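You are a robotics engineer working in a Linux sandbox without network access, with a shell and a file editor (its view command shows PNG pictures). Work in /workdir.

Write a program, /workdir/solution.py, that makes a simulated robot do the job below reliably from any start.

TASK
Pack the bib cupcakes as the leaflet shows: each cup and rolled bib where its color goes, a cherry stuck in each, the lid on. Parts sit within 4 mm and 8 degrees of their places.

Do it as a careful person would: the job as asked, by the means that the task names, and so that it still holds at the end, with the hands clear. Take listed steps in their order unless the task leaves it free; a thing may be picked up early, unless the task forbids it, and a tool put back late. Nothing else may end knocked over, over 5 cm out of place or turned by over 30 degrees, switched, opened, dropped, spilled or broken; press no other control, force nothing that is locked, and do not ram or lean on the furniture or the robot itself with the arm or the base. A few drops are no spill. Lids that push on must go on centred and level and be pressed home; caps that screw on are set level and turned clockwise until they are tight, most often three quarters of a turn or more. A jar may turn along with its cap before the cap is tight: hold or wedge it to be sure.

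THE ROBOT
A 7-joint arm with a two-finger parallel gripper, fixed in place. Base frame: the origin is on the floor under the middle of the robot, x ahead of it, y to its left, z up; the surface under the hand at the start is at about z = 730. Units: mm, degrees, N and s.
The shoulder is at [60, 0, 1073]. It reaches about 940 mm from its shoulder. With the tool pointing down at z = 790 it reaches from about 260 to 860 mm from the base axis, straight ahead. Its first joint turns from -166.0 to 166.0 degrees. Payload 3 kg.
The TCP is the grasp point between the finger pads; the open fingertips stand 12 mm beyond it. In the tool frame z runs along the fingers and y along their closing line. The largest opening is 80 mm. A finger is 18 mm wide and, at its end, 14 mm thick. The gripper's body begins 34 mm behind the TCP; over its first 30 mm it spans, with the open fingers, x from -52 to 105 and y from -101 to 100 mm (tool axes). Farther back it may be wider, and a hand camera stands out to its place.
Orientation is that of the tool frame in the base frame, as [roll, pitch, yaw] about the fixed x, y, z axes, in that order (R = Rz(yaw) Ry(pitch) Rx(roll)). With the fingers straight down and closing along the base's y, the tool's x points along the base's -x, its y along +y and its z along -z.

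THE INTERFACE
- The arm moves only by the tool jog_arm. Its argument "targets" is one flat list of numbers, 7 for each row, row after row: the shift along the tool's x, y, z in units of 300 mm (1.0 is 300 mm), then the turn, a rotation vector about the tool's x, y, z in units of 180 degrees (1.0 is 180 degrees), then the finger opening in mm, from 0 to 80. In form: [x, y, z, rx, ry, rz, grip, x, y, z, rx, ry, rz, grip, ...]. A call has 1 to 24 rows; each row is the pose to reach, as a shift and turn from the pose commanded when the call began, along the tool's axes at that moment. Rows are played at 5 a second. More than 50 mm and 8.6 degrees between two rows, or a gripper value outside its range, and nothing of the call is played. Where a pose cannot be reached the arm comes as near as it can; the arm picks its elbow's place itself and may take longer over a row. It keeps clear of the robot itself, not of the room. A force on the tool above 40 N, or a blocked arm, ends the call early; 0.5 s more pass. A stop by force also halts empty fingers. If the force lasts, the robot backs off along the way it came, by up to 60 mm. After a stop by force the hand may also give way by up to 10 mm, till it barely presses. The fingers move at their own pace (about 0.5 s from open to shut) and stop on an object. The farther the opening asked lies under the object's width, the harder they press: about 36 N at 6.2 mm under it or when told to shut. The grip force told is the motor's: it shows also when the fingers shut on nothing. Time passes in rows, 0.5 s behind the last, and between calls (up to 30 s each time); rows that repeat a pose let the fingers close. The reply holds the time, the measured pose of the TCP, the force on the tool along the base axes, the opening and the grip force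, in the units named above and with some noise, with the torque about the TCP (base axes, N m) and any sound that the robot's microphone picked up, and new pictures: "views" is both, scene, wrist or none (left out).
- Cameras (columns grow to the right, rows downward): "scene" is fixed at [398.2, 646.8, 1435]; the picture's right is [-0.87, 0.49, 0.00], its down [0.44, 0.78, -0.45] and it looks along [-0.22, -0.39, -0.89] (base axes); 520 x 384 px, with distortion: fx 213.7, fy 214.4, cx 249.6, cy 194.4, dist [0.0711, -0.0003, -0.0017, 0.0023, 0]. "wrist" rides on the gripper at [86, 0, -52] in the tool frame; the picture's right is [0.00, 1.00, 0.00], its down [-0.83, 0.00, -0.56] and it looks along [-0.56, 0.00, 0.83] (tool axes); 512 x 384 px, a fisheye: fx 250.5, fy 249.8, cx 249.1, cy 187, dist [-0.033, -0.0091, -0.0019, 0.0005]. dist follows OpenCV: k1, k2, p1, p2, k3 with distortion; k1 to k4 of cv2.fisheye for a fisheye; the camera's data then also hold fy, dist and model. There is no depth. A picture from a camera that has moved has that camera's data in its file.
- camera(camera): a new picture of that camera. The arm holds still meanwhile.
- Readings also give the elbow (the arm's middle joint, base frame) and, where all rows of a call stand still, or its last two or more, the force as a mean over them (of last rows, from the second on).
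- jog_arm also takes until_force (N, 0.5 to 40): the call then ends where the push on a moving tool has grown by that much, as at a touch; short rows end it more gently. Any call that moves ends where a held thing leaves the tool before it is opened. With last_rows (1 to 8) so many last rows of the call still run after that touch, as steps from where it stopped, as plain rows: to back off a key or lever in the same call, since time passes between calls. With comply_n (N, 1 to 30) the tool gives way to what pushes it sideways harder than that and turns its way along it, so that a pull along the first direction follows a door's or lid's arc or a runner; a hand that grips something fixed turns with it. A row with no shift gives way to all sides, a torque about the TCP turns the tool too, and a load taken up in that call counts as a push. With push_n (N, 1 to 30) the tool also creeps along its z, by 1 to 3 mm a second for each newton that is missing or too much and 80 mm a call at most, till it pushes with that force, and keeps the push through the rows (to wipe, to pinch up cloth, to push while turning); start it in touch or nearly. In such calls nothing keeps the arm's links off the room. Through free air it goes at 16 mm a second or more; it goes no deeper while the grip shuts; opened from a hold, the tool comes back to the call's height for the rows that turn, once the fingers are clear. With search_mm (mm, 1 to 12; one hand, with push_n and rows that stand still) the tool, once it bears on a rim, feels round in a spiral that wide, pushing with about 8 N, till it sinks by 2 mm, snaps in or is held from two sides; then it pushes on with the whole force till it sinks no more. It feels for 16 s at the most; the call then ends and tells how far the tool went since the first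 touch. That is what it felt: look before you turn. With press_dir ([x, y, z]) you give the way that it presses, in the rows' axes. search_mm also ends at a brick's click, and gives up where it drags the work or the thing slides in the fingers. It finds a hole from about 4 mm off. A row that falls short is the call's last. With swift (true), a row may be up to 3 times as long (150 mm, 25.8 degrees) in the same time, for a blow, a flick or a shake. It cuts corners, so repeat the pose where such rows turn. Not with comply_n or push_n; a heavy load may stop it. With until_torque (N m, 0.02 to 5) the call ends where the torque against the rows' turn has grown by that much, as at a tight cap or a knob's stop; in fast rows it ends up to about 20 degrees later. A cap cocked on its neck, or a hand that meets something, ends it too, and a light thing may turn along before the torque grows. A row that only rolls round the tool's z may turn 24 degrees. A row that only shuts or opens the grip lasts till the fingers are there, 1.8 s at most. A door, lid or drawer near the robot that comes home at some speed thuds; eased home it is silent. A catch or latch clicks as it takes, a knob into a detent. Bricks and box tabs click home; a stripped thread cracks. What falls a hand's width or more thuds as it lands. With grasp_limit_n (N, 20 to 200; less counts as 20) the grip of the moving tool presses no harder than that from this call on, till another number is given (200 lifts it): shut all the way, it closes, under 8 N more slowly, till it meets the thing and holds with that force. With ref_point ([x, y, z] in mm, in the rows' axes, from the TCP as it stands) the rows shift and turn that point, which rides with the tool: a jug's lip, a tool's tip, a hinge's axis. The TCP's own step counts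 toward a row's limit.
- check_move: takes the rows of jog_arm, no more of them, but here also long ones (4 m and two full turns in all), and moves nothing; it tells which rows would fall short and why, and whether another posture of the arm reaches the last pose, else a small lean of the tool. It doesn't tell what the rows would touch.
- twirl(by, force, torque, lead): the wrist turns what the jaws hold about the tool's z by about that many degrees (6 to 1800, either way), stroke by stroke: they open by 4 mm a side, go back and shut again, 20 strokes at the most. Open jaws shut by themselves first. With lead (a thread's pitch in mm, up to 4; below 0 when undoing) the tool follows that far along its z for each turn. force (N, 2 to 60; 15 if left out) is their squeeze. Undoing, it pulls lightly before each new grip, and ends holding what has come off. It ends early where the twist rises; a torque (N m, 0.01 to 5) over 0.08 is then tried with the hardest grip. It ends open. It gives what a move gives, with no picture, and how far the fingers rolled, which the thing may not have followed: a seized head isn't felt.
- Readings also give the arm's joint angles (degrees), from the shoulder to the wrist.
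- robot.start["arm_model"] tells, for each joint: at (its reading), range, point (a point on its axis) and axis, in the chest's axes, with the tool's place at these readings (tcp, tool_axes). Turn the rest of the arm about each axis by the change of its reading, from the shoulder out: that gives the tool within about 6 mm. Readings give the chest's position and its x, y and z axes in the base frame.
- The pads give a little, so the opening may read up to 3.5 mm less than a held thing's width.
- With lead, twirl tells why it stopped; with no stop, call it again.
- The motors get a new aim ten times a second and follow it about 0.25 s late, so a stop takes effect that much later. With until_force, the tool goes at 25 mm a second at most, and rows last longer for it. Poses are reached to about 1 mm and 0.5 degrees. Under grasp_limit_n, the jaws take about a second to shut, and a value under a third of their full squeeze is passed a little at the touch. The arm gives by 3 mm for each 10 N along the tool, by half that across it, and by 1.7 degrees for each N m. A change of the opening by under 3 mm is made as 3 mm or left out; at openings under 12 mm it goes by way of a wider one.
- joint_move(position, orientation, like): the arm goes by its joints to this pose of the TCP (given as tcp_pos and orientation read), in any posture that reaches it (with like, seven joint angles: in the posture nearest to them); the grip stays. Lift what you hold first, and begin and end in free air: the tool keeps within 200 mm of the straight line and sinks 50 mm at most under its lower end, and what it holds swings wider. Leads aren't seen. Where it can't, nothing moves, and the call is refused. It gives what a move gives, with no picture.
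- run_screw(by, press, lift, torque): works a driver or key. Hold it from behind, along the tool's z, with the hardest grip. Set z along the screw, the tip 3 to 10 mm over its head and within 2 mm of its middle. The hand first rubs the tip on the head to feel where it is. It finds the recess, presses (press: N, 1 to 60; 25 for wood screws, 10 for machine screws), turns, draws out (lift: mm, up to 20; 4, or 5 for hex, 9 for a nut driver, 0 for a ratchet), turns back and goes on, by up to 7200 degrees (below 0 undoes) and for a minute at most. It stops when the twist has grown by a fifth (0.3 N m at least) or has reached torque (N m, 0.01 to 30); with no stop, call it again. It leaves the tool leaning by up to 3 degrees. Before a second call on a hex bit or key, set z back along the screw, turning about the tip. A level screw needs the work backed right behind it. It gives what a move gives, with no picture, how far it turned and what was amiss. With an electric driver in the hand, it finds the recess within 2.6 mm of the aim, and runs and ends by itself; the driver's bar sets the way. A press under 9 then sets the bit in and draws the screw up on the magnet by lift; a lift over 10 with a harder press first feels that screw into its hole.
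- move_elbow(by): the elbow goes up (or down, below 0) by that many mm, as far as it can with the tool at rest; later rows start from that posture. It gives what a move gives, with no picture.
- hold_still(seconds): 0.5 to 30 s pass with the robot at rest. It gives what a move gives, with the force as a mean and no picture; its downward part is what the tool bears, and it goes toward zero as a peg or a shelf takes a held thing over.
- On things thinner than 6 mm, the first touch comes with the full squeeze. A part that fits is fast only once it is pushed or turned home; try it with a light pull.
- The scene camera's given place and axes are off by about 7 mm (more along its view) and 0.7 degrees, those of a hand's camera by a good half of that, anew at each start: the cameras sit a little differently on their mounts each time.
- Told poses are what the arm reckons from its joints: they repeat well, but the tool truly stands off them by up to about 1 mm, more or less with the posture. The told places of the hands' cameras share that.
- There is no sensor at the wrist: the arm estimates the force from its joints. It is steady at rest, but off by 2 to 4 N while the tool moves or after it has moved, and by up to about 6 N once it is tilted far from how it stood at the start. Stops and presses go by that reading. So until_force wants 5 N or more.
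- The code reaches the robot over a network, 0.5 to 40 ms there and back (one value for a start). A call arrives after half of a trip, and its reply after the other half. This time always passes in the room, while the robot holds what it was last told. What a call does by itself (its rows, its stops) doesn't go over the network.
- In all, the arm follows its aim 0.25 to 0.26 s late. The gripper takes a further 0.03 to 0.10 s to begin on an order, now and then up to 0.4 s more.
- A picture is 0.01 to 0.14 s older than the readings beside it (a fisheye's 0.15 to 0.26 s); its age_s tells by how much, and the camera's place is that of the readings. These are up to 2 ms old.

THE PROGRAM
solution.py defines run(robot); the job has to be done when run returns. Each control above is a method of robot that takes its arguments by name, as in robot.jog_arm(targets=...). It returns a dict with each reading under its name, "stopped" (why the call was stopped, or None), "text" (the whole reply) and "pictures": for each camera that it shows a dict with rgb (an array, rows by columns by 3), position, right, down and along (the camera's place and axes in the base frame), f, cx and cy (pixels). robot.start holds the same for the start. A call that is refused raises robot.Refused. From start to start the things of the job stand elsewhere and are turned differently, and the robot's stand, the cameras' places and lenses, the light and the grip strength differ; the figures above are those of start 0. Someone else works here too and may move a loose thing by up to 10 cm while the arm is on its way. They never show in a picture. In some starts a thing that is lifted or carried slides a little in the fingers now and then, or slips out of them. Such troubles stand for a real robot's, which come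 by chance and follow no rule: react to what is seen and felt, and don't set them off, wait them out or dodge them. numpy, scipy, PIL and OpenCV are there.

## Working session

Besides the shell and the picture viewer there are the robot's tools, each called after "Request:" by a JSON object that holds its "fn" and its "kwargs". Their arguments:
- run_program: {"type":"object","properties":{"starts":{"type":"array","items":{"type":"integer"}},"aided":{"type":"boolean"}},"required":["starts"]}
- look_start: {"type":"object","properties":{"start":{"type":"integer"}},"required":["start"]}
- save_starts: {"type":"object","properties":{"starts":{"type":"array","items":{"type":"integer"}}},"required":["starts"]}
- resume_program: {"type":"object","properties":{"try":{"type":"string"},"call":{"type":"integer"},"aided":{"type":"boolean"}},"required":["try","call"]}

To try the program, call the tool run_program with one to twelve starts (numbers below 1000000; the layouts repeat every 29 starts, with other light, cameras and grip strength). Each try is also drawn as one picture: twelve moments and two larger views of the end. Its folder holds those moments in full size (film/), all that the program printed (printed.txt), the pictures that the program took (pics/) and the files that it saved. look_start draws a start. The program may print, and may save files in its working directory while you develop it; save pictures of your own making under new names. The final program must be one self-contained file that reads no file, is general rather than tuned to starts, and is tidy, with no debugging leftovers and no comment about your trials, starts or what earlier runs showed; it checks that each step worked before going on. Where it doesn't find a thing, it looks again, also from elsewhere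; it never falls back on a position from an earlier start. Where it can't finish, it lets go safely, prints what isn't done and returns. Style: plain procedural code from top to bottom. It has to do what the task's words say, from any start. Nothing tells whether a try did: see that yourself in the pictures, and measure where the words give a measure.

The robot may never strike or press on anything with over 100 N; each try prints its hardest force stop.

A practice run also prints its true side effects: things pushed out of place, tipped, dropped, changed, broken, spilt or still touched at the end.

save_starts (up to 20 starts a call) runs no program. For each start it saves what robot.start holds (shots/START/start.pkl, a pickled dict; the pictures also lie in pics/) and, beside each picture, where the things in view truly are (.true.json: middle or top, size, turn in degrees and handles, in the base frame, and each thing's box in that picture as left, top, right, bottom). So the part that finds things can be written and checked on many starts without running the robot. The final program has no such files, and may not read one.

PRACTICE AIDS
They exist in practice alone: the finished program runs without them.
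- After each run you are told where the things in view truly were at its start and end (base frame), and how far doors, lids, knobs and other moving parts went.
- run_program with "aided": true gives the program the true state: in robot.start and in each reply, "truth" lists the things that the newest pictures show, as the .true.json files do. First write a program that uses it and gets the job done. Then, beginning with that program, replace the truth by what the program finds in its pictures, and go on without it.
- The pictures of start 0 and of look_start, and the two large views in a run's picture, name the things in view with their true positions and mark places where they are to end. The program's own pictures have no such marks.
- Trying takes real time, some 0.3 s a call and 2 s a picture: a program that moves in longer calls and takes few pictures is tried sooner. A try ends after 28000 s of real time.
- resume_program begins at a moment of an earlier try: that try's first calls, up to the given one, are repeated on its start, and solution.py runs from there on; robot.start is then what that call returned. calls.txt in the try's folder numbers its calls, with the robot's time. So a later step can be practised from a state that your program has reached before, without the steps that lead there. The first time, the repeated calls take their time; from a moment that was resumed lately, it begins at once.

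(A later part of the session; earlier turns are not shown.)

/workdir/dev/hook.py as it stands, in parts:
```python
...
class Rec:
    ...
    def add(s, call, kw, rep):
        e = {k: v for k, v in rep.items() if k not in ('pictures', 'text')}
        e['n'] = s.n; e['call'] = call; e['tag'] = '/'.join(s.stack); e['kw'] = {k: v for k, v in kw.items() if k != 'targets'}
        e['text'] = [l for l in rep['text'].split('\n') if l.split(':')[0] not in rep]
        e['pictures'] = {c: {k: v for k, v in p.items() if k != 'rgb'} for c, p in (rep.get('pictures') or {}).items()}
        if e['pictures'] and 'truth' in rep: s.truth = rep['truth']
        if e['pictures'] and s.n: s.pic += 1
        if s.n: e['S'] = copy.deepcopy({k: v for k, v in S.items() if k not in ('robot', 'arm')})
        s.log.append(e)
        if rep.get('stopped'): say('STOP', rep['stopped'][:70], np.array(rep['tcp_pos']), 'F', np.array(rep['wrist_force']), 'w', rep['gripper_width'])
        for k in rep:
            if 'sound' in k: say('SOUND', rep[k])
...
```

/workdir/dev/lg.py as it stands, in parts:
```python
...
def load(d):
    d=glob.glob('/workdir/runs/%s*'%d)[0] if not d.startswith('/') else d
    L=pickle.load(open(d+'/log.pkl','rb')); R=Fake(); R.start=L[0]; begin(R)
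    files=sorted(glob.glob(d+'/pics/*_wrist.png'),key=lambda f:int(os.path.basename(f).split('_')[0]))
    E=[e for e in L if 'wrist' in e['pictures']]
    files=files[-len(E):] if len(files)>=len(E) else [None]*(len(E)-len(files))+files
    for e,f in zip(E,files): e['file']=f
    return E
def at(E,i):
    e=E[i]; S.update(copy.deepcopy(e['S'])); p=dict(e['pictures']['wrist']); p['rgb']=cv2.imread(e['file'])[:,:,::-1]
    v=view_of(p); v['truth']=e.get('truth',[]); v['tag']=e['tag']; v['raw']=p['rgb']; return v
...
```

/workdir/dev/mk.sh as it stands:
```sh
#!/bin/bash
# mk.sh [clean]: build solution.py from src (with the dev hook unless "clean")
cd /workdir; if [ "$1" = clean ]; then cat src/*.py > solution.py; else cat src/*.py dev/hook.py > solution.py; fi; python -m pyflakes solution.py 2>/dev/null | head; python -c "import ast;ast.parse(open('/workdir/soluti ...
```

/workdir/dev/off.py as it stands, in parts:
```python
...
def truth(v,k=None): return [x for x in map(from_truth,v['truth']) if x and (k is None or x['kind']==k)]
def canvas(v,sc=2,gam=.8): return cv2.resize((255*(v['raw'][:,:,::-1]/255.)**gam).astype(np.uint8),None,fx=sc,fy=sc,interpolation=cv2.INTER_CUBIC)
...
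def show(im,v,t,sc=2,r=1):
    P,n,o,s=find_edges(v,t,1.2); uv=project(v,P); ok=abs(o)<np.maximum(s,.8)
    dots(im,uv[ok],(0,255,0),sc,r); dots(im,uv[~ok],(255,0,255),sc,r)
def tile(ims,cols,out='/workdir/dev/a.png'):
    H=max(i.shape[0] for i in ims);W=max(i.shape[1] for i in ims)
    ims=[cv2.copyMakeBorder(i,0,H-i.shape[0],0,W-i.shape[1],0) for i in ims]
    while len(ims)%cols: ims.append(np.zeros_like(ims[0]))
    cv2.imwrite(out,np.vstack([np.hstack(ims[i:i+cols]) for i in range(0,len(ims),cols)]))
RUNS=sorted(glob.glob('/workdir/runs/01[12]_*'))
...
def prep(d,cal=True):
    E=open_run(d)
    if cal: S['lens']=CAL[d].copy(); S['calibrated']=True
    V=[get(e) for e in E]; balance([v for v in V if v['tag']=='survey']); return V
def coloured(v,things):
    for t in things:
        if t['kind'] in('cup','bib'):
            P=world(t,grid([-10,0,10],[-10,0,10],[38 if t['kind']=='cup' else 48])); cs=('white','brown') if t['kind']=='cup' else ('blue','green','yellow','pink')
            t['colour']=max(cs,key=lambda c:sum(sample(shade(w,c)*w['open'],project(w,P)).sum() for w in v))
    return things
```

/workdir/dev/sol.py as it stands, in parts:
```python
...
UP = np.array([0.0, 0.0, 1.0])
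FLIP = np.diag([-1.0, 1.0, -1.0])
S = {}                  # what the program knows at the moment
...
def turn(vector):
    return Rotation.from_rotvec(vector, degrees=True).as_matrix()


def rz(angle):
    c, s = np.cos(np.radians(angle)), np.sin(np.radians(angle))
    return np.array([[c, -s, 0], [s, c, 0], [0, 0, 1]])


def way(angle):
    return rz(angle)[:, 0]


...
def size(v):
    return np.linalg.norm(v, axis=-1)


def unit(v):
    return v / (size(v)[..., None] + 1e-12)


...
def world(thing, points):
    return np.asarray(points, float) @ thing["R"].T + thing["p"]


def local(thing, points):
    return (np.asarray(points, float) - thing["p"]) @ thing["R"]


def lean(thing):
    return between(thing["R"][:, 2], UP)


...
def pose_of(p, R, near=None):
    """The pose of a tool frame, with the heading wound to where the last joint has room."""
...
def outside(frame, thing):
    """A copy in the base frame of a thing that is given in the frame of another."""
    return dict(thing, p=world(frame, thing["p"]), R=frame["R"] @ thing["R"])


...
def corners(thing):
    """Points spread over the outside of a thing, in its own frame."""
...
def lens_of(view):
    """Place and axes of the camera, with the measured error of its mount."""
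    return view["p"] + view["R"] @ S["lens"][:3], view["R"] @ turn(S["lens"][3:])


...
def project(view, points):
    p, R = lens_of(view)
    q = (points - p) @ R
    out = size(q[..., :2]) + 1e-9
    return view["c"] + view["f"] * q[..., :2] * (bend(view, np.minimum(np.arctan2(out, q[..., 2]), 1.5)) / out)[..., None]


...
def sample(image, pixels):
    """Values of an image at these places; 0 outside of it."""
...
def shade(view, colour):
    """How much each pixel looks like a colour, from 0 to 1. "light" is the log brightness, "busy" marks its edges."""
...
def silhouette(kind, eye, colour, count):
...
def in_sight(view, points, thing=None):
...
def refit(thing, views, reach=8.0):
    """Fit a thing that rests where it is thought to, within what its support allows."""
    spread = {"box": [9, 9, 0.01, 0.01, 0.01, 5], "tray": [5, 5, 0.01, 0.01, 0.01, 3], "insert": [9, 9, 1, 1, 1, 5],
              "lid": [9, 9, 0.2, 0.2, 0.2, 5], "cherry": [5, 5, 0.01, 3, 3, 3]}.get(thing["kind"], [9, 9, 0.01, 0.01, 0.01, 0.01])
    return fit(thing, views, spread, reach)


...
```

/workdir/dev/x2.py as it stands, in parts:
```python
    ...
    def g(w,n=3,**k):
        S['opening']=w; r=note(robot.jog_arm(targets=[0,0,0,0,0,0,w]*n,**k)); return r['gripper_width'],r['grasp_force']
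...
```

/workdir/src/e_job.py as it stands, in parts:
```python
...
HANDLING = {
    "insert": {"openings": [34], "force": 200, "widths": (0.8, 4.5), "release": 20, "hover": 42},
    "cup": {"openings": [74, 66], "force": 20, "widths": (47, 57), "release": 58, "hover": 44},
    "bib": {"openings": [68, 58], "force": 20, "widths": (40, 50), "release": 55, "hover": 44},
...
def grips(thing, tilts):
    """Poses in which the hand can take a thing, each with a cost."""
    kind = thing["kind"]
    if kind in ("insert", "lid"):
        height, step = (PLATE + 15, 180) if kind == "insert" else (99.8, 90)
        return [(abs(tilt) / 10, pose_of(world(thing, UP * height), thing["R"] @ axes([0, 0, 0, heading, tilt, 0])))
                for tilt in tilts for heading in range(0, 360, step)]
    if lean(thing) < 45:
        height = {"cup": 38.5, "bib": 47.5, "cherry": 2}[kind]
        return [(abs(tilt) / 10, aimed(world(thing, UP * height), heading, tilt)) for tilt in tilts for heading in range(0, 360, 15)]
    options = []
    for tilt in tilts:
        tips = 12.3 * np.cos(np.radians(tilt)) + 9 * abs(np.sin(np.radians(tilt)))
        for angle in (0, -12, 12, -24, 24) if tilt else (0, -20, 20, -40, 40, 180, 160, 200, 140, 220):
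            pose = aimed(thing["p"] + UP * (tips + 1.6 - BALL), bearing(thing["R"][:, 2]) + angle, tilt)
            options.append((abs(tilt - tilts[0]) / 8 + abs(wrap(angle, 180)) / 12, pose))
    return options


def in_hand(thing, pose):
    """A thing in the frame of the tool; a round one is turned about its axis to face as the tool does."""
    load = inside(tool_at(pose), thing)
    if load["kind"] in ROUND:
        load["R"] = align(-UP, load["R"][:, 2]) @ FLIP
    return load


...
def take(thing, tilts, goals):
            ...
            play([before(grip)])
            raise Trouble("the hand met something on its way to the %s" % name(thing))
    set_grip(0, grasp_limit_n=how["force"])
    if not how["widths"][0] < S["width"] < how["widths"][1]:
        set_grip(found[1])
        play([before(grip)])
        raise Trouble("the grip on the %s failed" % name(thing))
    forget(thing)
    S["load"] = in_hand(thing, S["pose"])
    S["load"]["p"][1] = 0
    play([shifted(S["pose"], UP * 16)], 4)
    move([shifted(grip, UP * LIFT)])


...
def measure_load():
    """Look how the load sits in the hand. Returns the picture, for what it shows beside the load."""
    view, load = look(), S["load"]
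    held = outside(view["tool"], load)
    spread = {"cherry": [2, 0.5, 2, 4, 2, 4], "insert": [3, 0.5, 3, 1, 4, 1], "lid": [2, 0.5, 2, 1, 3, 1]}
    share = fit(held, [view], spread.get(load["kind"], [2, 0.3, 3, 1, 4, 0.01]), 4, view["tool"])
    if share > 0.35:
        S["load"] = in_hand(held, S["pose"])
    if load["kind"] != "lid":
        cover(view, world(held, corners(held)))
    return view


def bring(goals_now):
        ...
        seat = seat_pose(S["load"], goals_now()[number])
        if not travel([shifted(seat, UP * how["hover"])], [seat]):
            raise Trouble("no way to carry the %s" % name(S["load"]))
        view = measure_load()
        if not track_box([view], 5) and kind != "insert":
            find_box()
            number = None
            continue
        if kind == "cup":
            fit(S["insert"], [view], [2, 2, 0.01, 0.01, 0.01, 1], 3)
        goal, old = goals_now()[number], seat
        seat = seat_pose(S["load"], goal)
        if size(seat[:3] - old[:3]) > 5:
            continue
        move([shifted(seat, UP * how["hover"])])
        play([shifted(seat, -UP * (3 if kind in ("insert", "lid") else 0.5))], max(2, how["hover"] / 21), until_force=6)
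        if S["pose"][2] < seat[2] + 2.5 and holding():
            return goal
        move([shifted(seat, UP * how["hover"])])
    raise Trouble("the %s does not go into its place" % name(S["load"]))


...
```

```bash
cd /workdir && python - <<'EOF'
e=open('src/e_job.py').read()
e=e.replace('''"cup": {"openings": [74, 66], "force": 20, "widths": (47, 57), "release": 58, "hover": 44}''','''"cup": {"openings": [20, 15], "force": 24, "widths": (1.2, 7), "release": 13, "hover": 42}''')
e=e.replace('''"insert": {"openings": [34], "force": 200''','''"insert": {"openings": [34], "force": 30''')
e=e.replace('''    if lean(thing) < 45:
        height = {"cup": 38.5, "bib": 47.5, "cherry": 2}[kind]
''','''    if kind == "cup":
        return [(abs(tilt) / 10, pose_of(world(thing, UP * 37.5 + side * 26 * way(heading + 90)),
                                         thing["R"] @ rz(heading) @ turn([-9.5 * side, 0, 0]) @ turn([0, -tilt, 0]) @ FLIP))
                for tilt in tilts for heading in range(0, 360, 15) for side in (-1, 1)]
    if lean(thing) < 45:
        height = {"bib": 47.5, "cherry": 2}[kind]
''')
e=e.replace('''    S["load"] = in_hand(thing, S["pose"])
    S["load"]["p"][1] = 0
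''','''    S["load"] = in_hand(thing, S["pose"])
    centred = [0, 1] if thing["kind"] == "cup" else [1]
    S["load"]["p"][centred] = in_hand(thing, grip)["p"][centred]
''')
e=e.replace('''"lid": [2, 0.5, 2, 1, 3, 1]}''','''"lid": [2, 0.5, 2, 1, 3, 1],
              "cup": [1, 0.5, 2, 1, 3, 0.5], "bib": [2, 0.3, 2, 0.5, 3, 0.01]}''')
e=e.replace('''spread.get(load["kind"], [2, 0.3, 3, 1, 4, 0.01])''','''spread[load["kind"]]''')
open('src/e_job.py','w').write(e)
h=open('dev/hook.py').read()
h=h.replace("        e['text'] =","        e['row'] = kw.get('targets', [])[-7:]\n        e['text'] =")
open('dev/hook.py','w').write(h)
EOF
dev/mk.sh
```

```text
1387 solution.py
```

Request:
{"fn": "run_program", "kwargs": {"starts": [64], "aided": true}}

```text
start 64: the program ran to its end; ended at 320 s after 163 calls; force stops 0; side effects: none; picture: runs/021_start64/film.png
truly, at the start (base frame, mm): cupcake box middle [281.0, 506.0, 748.0], turned 133.0 degrees; card insert middle [30.0, 619.0, 759.0], turned -45.0 degrees; clear lid middle [166.0, 756.0, 783.0], turned -45.0 degrees; baking cup middle [519.0, 424.0, 754.0], turned 38.0 degrees; rolled bib middle [557.0, 345.0, 763.0], turned -45.0 degrees; felt cherry pick middle [582.0, 268.0, 741.0], turned 170.0 degrees; baking cup middle [470.0, 177.0, 754.0], turned -124.0 degrees; rolled bib middle [389.0, 314.0, 763.0], turned -156.0 degrees; felt cherry pick middle [596.0, 423.0, 757.0], turned -45.0 degrees; baking cup middle [502.0, 291.0, 754.0], turned -114.0 degrees; rolled bib middle [351.0, 254.0, 763.0], turned 49.0 degrees; felt cherry pick middle [637.0, 382.0, 757.0], turned -45.0 degrees; baking cup middle [624.0, 309.0, 754.0], turned -146.0 degrees; rolled bib middle [549.0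, 220.0, 763.0], turned 165.0 degrees; felt cherry pick middle [678.0, 341.0, 757.0], turned -45.0 degrees; bib tray middle [520.0, 308.0, 739.0], turned -45.0 degrees
truly, at the end (base frame, mm): cupcake box middle [282.0, 506.0, 748.0], turned 133.0 degrees; card insert middle [282.0, 506.0, 758.0], turned -47.0 degrees; clear lid middle [166.0, 756.0, 783.0], turned -45.0 degrees; baking cup middle [285.0, 564.0, 753.0], turned 110.0 degrees; rolled bib middle [459.0, 349.0, 757.0], turned 22.0 degrees; felt cherry pick middle [582.0, 268.0, 741.0], turned 170.0 degrees; baking cup middle [224.0, 508.0, 753.0], turned -110.0 degrees; rolled bib middle [389.0, 314.0, 763.0], turned -156.0 degrees; felt cherry pick middle [596.0, 423.0, 757.0], turned -45.0 degrees; baking cup middle [340.0, 505.0, 753.0], turned -114.0 degrees; rolled bib middle [341.0, 506.0, 765.0], turned 33.0 degrees; felt cherry pick middle [637.0, 382.0, 757.0], turned -45.0 degrees; baking cup middle [279.0, 449.0, 753.0], turned -70.0 degrees; rolled bib middle [286.0, 565.0, 765.0], turned 164.0 degrees; felt cherry pick middle [678.0, 341.0, 757.0], turned -45.0 degrees; bib tray middle [520.0, 308.0, 739.0], turned -45.0 degrees
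Not done: the arm stopped: stopped in row 7: the held thing left the tool; the commanded pose is now the measured one
```

```bash
cd /workdir; tail -n +14 runs/021_start64/trace.txt | grep -v "fit box" | cut -c1-200
```

```text
c33 p12 pack_insert: seated pose [280.6 506.9 768.7 133.6  -0.2  -0.2] dz 0.1 F [-1.5  0.4  1.5] j [ 42.  35.  22. 123. -30.  26. -46.]
c38 p13 pack_insert/confirm: fit insert 0.88 err [-0.5  0.9 -0.5] yaw 0.7 lean 0.2/0
c40 p14 pack_round: tray [('green bib', 0.93), ('blue bib', 0.76), ('pink bib', 0.78), ('yellow bib', 0.82), ('brown cup', 0.77), ('brown cup', 0.71), ('white cup', 0.62), ('white cup', 0.62)]
c40 p14 pack_round/take: plan (array([488.9, 313.7, 772.5,  30. ,   0. ,  -9.5]), 20) 3.4s
c42 p15 take/check_near: fit brown cup 0.87 err [-0.6  1.7 -0. ] lean 0.0/0
c42 p15 pack_round/take: plan (array([488.4, 315.2, 772.5,  30. ,   0. ,  -9.5]), 20) 3.3s
c48 p15 pack_round: took brown cup pose [488. 316. 858.  30.   0. -10.] w 3.7 j [ 20.  19.  18. 129. -26.  37.  28.]
c50 p16 bring/measure_load: fit brown cup 0.80 err [ 0.9  0.4 -0.6] lean 1.1/0
c50 p16 pack_round/bring: load [ -0.4 -20.2  42.2] [0.02, -0.15, -0.99] w 3.7
c50 p16 pack_round/bring: fit insert 0.96 err [ 0.1  0.6 -0.5] yaw 0.6 lean 0.2/0
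c52 p16 pack_round: seated pose [326.3 528.4 771.7  28.2  -1.   -8.8] dz -0.9 F [-1.5 -0.1  0.8] j [ 45.  40.  20. 110. -30.  42.  57.]
c57 p17 pack_round/confirm: fit brown cup 0.71 err [-1.5  1.  -0. ] lean 0.0/0
c59 p18 pack_round: tray [('green bib', 0.89), ('blue bib', 0.61), ('pink bib', 0.83), ('yellow bib', 0.79), ('brown cup', 0.79), ('white cup', 0.72), ('white cup', 0.62)]
c61 p19 take/check_near: fit white cup 0.96 err [-0.4  0.8  0. ] lean 0.0/0
c67 p19 pack_round: took white cup pose [506. 447. 858.  30.  -0.  -9.] w 3.7 j [ 28.  34.  20. 105. -27.  49.  35.]
c69 p20 bring/measure_load: fit white cup 0.42 err [-0.2  0.7  0.4] lean 0.5/0
c69 p20 pack_round/bring: load [ -0.1 -19.   41.6] [0.0, -0.17, -0.98] w 3.7
c69 p20 pack_round/bring: fit insert 0.92 err [-0.8  0.8 -0.5] yaw 0.6 lean 0.2/0
c71 p20 pack_round: seated pose [257.  558.9 772.  103.9  -0.3 -10. ] dz 0.3 F [-1.1 -0.1  0.2] j [ 42.  40.  28. 116. -54.  32.   7.]
c76 p21 pack_round/confirm: fit white cup 0.55 err [-1.5  2.5 -0. ] lean 0.0/0
c78 p22 pack_round: tray [('green bib', 0.9), ('blue bib', 0.64), ('pink bib', 0.68), ('yellow bib', 0.76), ('brown cup', 0.77), ('white cup', 0.62)]
c80 p23 take/check_near: fit white cup 0.96 err [-1.1 -0.3  0. ] lean 0.0/0
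c80 p23 pack_round/take: plan (array([635.9, 286.2, 772.5,  30. ,   0. ,   9.5]), 20) 3.0s
c86 p23 pack_round: took white cup pose [636. 286. 858.  30.  -0.   9.] w 3.4 j [ -2.  37.  30. 105. -11.  44.   1.]
c88 p24 bring/measure_load: fit white cup 0.48 err [-0.8  1.1 -0.7] lean 1.9/0
c88 p24 pack_round/bring: load [-1.7 19.6 42.5] [0.03, 0.16, -0.99] w 3.4
c88 p24 pack_round/bring: fit insert 0.86 err [-0.6  1.2 -0.5] yaw 0.7 lean 0.2/0
c90 p24 pack_round: seated pose [304.8 455.5 772.2 103.7  -2.1   9.3] dz -0.6 F [-1.4  0.5  2.5] j [ 19.  39.  39. 125. -33.  37. -22.]
c95 p25 pack_round/confirm: fit white cup 0.89 err [ 0.   1.6 -0. ] lean 0.0/0
c97 p26 pack_round: tray [('green bib', 0.98), ('blue bib', 0.62), ('pink bib', 0.71), ('yellow bib', 0.74), ('brown cup', 0.64)]
c99 p27 take/check_near: fit brown cup 0.94 err [-0.4  0.8 -0. ] lean 0.0/0
c105 p27 pack_round: took brown cup pose [482. 155. 858.  30.   0.   9.] w 3.7 j [-15.   9.  33. 146.   9.  29. -20.]
c107 p28 bring/measure_load: fit brown cup 0.73 err [-1.   0.8  0.3] lean 0.0/1
c107 p28 pack_round/bring: load [ 0.6 19.5 40.7] [-0.0, 0.16, -0.99] w 3.7
c107 p28 pack_round/bring: fit insert 0.82 err [-0.7  0.8 -0.5] yaw 0.9 lean 0.2/0
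c109 p28 pack_round/bring: STOP stopped in row 23: the force on the tool changed by as much as was ask [241.3 490.  771.6] F [-0.3  1.2  2.6] w 3.7
c109 p28 pack_round: seated pose [241.3 490.  771.6  43.5   0.    9.5] dz 0.6 F [-0.3  1.2  2.6] j [ 38.  32.  26. 133. -18.  15.  34.]
c114 p29 pack_round/confirm: fit brown cup 0.70 err [ 0.8 -0.5 -0. ] lean 0.0/0
c116 p30 pack_round: tray [('green bib', 0.84), ('blue bib', 0.68), ('pink bib', 0.64), ('yellow bib', 0.83)]
c118 p31 take/check_near: fit green bib 0.70 err [-0.1  0.1  0. ] lean 0.0/0
c124 p31 pack_round: took green bib pose [351. 253. 868.  30.  -8.  -0.] w 46.8 j [ 15.  -1.  26. 154.   3.  35.   8.]
c126 p32 bring/measure_load: fit green bib 0.69 err [-2.4  0.5 -0.5] lean 0.9/0
c126 p32 pack_round/bring: load [-4.6  0.7 48.2] [0.13, -0.01, -0.99] w 46.8
c128 p32 pack_round: seated pose [340.5 506.6 785.6  13.9  -7.6  -0.6] dz 0.2 F [-0.2  0.3  0.4] j [ 37.  37.  23. 115. -15.  37.  55.]
c133 p33 pack_round/confirm: fit green bib 0.96 err [-1.5  0.8 -0. ] lean 0.0/0
c135 p34 pack_round: tray [('blue bib', 0.64), ('pink bib', 0.74), ('yellow bib', 0.72)]
c137 p35 take/check_near: fit blue bib 0.93 err [-1.1 -0.1  0. ] lean 0.0/0
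c143 p35 pack_round: took blue bib pose [548. 220. 868.  30.   0.   0.] w 46.2 j [ 11.  17.  13. 131.  -7.  33.  -1.]
c145 p36 bring/measure_load: fit blue bib 0.35 err [-2.6 -0.2 -1.1] lean 0.2/0
c145 p36 pack_round/bring: load [ 0.3  0.3 48.5] [0.0, -0.0, -1.0] w 46.2
c147 p36 pack_round: seated pose [284.5 564.6 784.6  28.5   0.3  -0.2] dz -0.9 F [0.  0.3 0.5] j [ 51.  38.  17. 113. -20.  32.  53.]
c152 p37 pack_round/confirm: fit blue bib 0.84 err [-1.3 -0.5 -0. ] lean 0.0/0
c154 p38 pack_round: tray [('pink bib', 0.71), ('yellow bib', 0.73)]
c156 p39 take/check_near: fit pink bib 0.98 err [-1.4  0.1  0. ] lean 0.0/0
c162 p39 pack_round: took pink bib pose [556. 345. 868.  30.   0.   0.] w 45.0 j [ 25.  26.  10. 116.  -7.  39.  10.]
c163 p39 pack_round/bring: STOP stopped in row 7: the held thing left the tool; the commanded pose is  [394.6 406.2 868. ] F [ 0.3  0.4 -0.9] w 22.3
c163 p39 pack_round/bring: TROUBLE the arm stopped: stopped in row 7: the held thing left the tool; the commanded pose is now the measured one
```

```bash
cd /workdir/dev && cat > crop.py <<'EOF'
# crop.py run cols scale half pic[:kind]... : crops round the load (or the nearest thing of a kind) with its edges after a fit
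from lg import *
E=load(sys.argv[1]); sc=int(sys.argv[3]); h=int(sys.argv[4]); ims=[]
for a in sys.argv[5:]:
    i,_,k=a.partition(':'); v=at(E,int(i))
    if k: t=min([t for t in S['things'] if t['kind']==k],key=lambda t:size(t['p']-S['pose'][:3])); refit(t,[v],4)
    else: t=outside(v['tool'],S['load'])
    im=canvas(v,sc,.7); show(im,v,t,sc,1); c=project(v,world(t,corners(t)).mean(0)).astype(int)
    im=cv2.copyMakeBorder(im,h*sc,h*sc,h*sc,h*sc,0)[c[1]*sc:(c[1]+2*h)*sc,c[0]*sc:(c[0]+2*h)*sc][::-1,::-1].copy()
    cv2.putText(im,a,(3,14),0,.5,(0,255,255),1); ims.append(im)
tile(ims,int(sys.argv[2]))
EOF
python crop.py 021 3 3 80 31:bib 32 35:bib 36 37:bib 39:bib
```

```text
(no output)
```

View /workdir/dev/a.png

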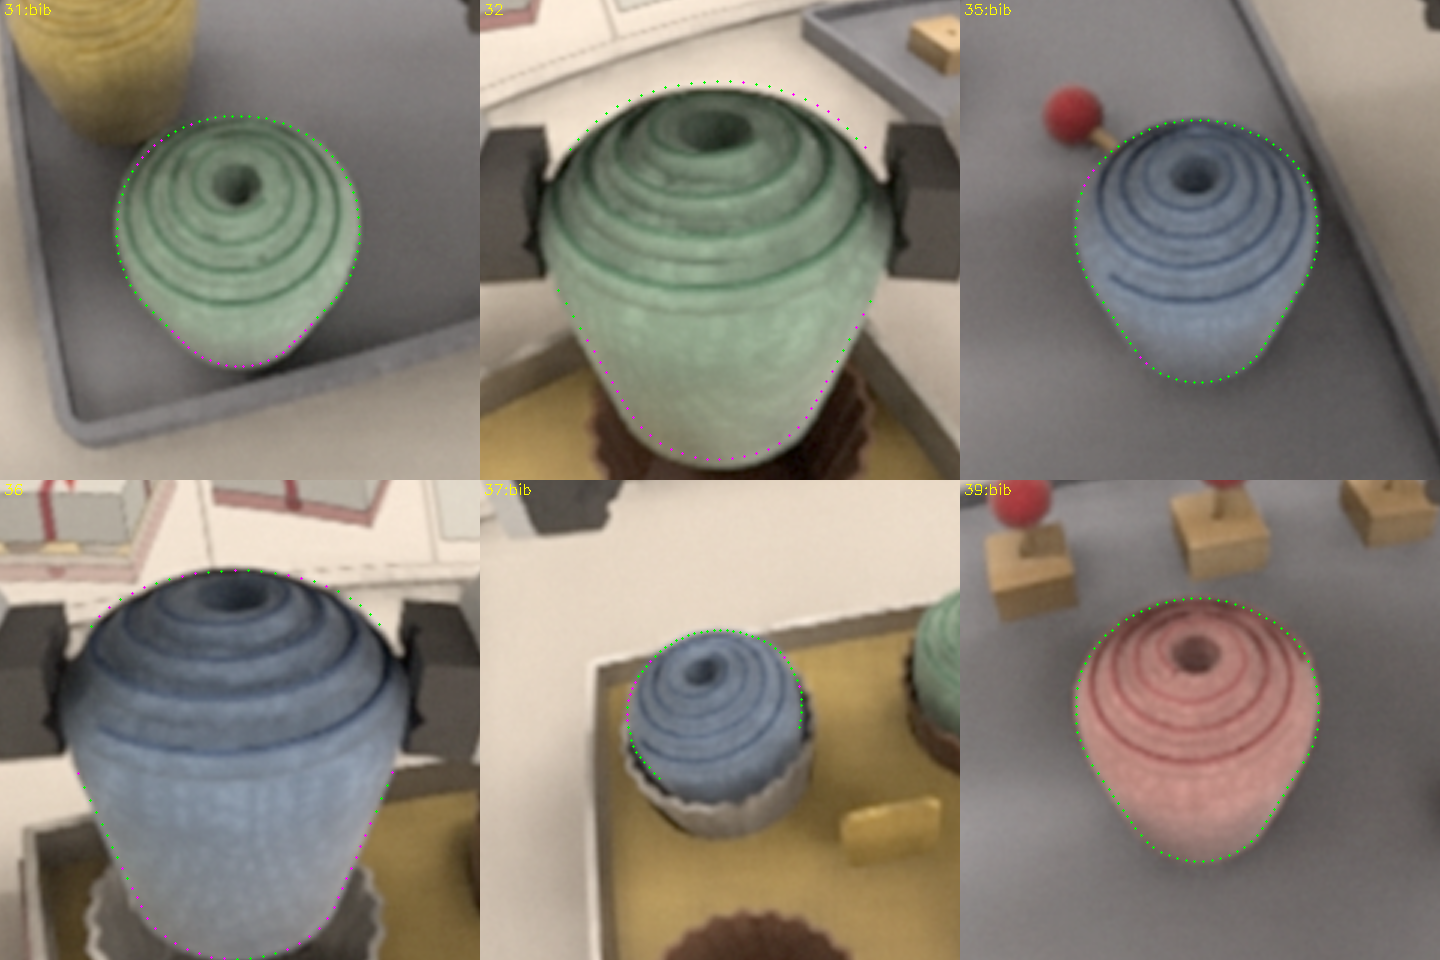

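```bash
cd /workdir/dev && cat > q6.py <<'EOF'
from lg import *
def raw_edges(v,t,kind):
    eye=lens_of(v)[0]; P,al,ac,_=silhouette(kind,local(t,eye),None,120); L=P.copy(); n=ac.copy()
    P=world(t,P); ac=ac@t['R'].T; ok=in_sight(v,P,t); uv=project(v,P); d=project(v,P+.1*ac)-uv; sc=size(d)*10; d=unit(d)
    s=np.arange(-3.5,3.6,.1); W=uv[:,None]+d[:,None]*(s[None,:,None]*sc[:,None,None])
    rgb=sample(v['rgb'],W); g=size(np.roll(rgb,2,1)-np.roll(rgb,-2,1)); g[:,:3]=0; g[:,-3:]=0
    out=sample(shade(v,'white')+shade(v,'slate'),W[:,-1]); ok&=(out>.7)&(sample(v['open'],W).min(1)>.99)&(g.max(1)>6)
    o=s[g.argmax(1)]; ang=np.degrees(np.arcsin(n[:,2])); h=(L*n).sum(1)
    return np.c_[ang,h+o,o][ok]
A={'bib':[],'cup':[]}
for d in RUNS:
    V=prep(d)
    for v in V[5:]:
        S['things']=coloured(V[1:5]+[v],truth(v))
        for t in S['things']:
            if t['kind'] in A and size(t['p']-v['p'])<230 and t['colour']!='white': A[t['kind']].append(raw_edges(v,t,t['kind']))
E=load('021')
for i in(32,36):
    v=at(E,i); t=min(truth(v,'bib'),key=lambda t:size(t['p']-S['pose'][:3])); A['bib'].append(raw_edges(v,t,'bib'))
for k in A:
    a=np.vstack(A[k]); print(k,len(a))
    print([(b,int(m.sum()),round(float(np.median(a[m,2])),1)) for b in range(-70,71,10) for m in [abs(a[:,0]-b)<5] if m.sum()>10])
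pickle.dump(A,open('prof.pkl','wb'))
EOF
python q6.py
```

```text
bib 14039
[(-40, 144, 2.0), (-30, 222, 1.8), (-20, 481, 1.4), (-10, 4005, 0.9), (0, 1439, -0.5), (10, 2220, -0.8), (20, 1326, -1.6), (30, 1380, -1.6), (40, 1793, -1.1), (50, 735, -1.4), (60, 294, -1.4)]
cup 6400
[(-40, 107, 0.1), (-30, 90, 0.1), (-20, 172, 0.1), (-10, 1697, -0.7), (0, 826, -0.8), (10, 699, -0.6), (20, 739, -0.5), (30, 823, -0.5), (40, 924, -0.4), (50, 288, -0.3), (60, 35, -1.2)]
```

```bash
cd /workdir/dev && cat > q7.py <<'EOF'
from lg import *
L=pickle.load(open('/workdir/runs/021_start64/log.pkl','rb'))
def fr(e): return np.array(e['tcp_pos']),Rotation.from_euler('xyz',e['orientation'],degrees=True).as_matrix()
p,R=fr(L[0]); rows=[]; prev=np.zeros(3)
for e in L[1:]:
    if e['call']!='jog_arm': continue
    r=np.array(e['row']); step=R@r[:3]*300; p=p+step; R=R@Rotation.from_rotvec(r[3:6]*np.pi).as_matrix(); m,M=fr(e)
    err=m-p; ang=Rotation.from_matrix(M@R.T).as_rotvec(degrees=True)
    if e['stopped']: p,R=m,M; print(e['n'],e['stopped'][-60:]); prev=np.zeros(3); continue
    if 38<e['n']<72: print(e['n'],e['tag'].split('/')[-1],'step',step.round(),'err',err,ang)
    if size(step)>3: rows.append(np.r_[err,ang,err-prev])
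    prev=err
rows=np.array(rows); np.set_printoptions(precision=2); print(rows.mean(0),rows.std(0))
EOF
python q7.py
```

```text
33 ose now lies on the row's line, as far along as the tool got
39 read_tray step [ 185. -229.   76.] err [ 2.   0.5 -0.6] [0.3 0.3 0.3]
41 take step [  17.   44. -126.] err [ 0.5  0.5 -1.1] [0.2 0.3 0.3]
43 take step [-0.  2.  1.] err [ 1.3  0.5 -0.6] [0.1 0.2 0.3]
44 take step [  3.  -7. -50.] err [ 0.8  0.7 -0.7] [0.  0.2 0.3]
45 take step [  1.  -2. -12.] err [ 1.4  0.9 -0.7] [0.  0.2 0.3]
46 take step [0. 0. 0.] err [ 1.4  0.9 -0.6] [0.  0.2 0.3]
47 take step [-0.  0. 16.] err [ 1.2  0.3 -1.3] [0.  0.2 0.3]
48 take step [-1.  1. 70.] err [ 0.5  0.8 -1. ] [-0.1  0.1  0.3]
49 bring step [-161.  214.  -44.] err [0.  0.2 0.3] [0.2 0.3 0.3]
51 bring step [-0. -0. -0.] err [0.3 0.1 0.5] [0.2 0.2 0.5]
52 bring step [ -0.  -0. -43.] err [0.4 0.2 0.1] [0.2 0.2 0.3]
53 let_go step [0. 0. 0.] err [0.4 0.2 0.1] [0.2 0.2 0.3]
54 let_go step [-0.  0. 16.] err [0.5 0.2 0.3] [0.2 0.2 0.3]
55 let_go step [-0.  0. 35.] err [ 0.2 -0.  -0.1] [0.2 0.2 0.3]
56 inspect step [-44. -21.  62.] err [ 0.4 -0.1 -0.1] [-0.1  0.3  0.4]
58 read_tray step [ 185. -231.   76.] err [ 2.4  0.2 -0.8] [-0.   0.2  0.2]
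60 take step [  35.  182. -126.] err [ 0.5  0.6 -1.4] [0.  0.1 0.1]
62 take step [-1. -3.  0.] err [ 0.8  0.9 -0.4] [ 0.1  0.  -0. ]
63 take step [  4.  -8. -50.] err [ 0.7  1.  -1. ] [0.1 0.  0.4]
64 take step [  1.  -2. -11.] err [ 0.2  0.6 -0.8] [0.1 0.  0.3]
65 take step [0. 0. 0.] err [ 0.3  0.7 -0.4] [-0.1  0.1  0.3]
66 take step [-0. -0. 16.] err [ 0.4  0.7 -1. ] [-0.  -0.   0.3]
67 take step [ 0.  0. 69.] err [ 0.7  0.2 -0.3] [0.1 0.3 0.2]
68 bring step [-249.  112.  -45.] err [-0.3 -0.7  0.2] [-0.1  0.3 -0.1]
70 bring step [1. 0. 0.] err [ 0.  -0.7 -0.1] [-0.1  0.3  0.2]
71 bring step [ -0.   0. -42.] err [0.4 0.1 0.8] [-0.2  0.3  0.4]
109 ose now lies on the row's line, as far along as the tool got
163 ng left the tool; the commanded pose is now the measured one
[ 0.43  0.16 -0.19  0.04  0.09  0.12 -0.04 -0.01 -0.02] [0.79 0.51 0.62 0.14 0.16 0.19 0.68 0.48 0.48]
```

```bash
cd /workdir; ls; ls dev runs; wc -l src/*
```

```text
dev
pics
runs
shots
solution.py
src
start0
dev:
a.png
b.png
base.py
base2.py
c.png
cal.pkl
col.pkl
collect.py
crop.py
d.png
hook.py
k1.py
kin.py
lg.py
lm.py
m_scene0.png
m_scene1.png
m_scene2.png
m_scene3.png
m_wrist0.png
m_wrist1.png
m_wrist2.png
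m_wrist3.png
mk.sh
mm.py
mont.py
off.py
p1.py
p2.py
p3.py
p4.py
p5.py
p6.py
prof.pkl
q1.py
q2.py
q3.py
q4.py
q5.py
q6.py
q7.py
rec.py
sol.py
src_ctx2
t1.py
t2.py
t3.py
t4.py
t5.py
t6.py
t7.py
t8.py
tab.py
vis.py
x1.py
x2.py

runs:
002_start1
004_start14
005_start14
006_start14
007_start14
008_start14
009_start1
010_start29
010_start30
010_start31
010_start32
010_start33
010_start34
010_start35
010_start36
010_start37
010_start38
010_start39
010_start40
011_start29
012_start30
012_start31
012_start34
012_start35
012_start36
012_start38
012_start40
012_start42
012_start44
012_start48
012_start51
012_start55
013_start64
014_start64
015_start64
016_start64
017_start64
018_start14
018_start64
019_start64
020_start64
020_start67
021_start64
  140 src/a_head.py
  210 src/b_move.py
  355 src/c_see.py
  272 src/d_find.py
  341 src/e_job.py
 1318 total
```

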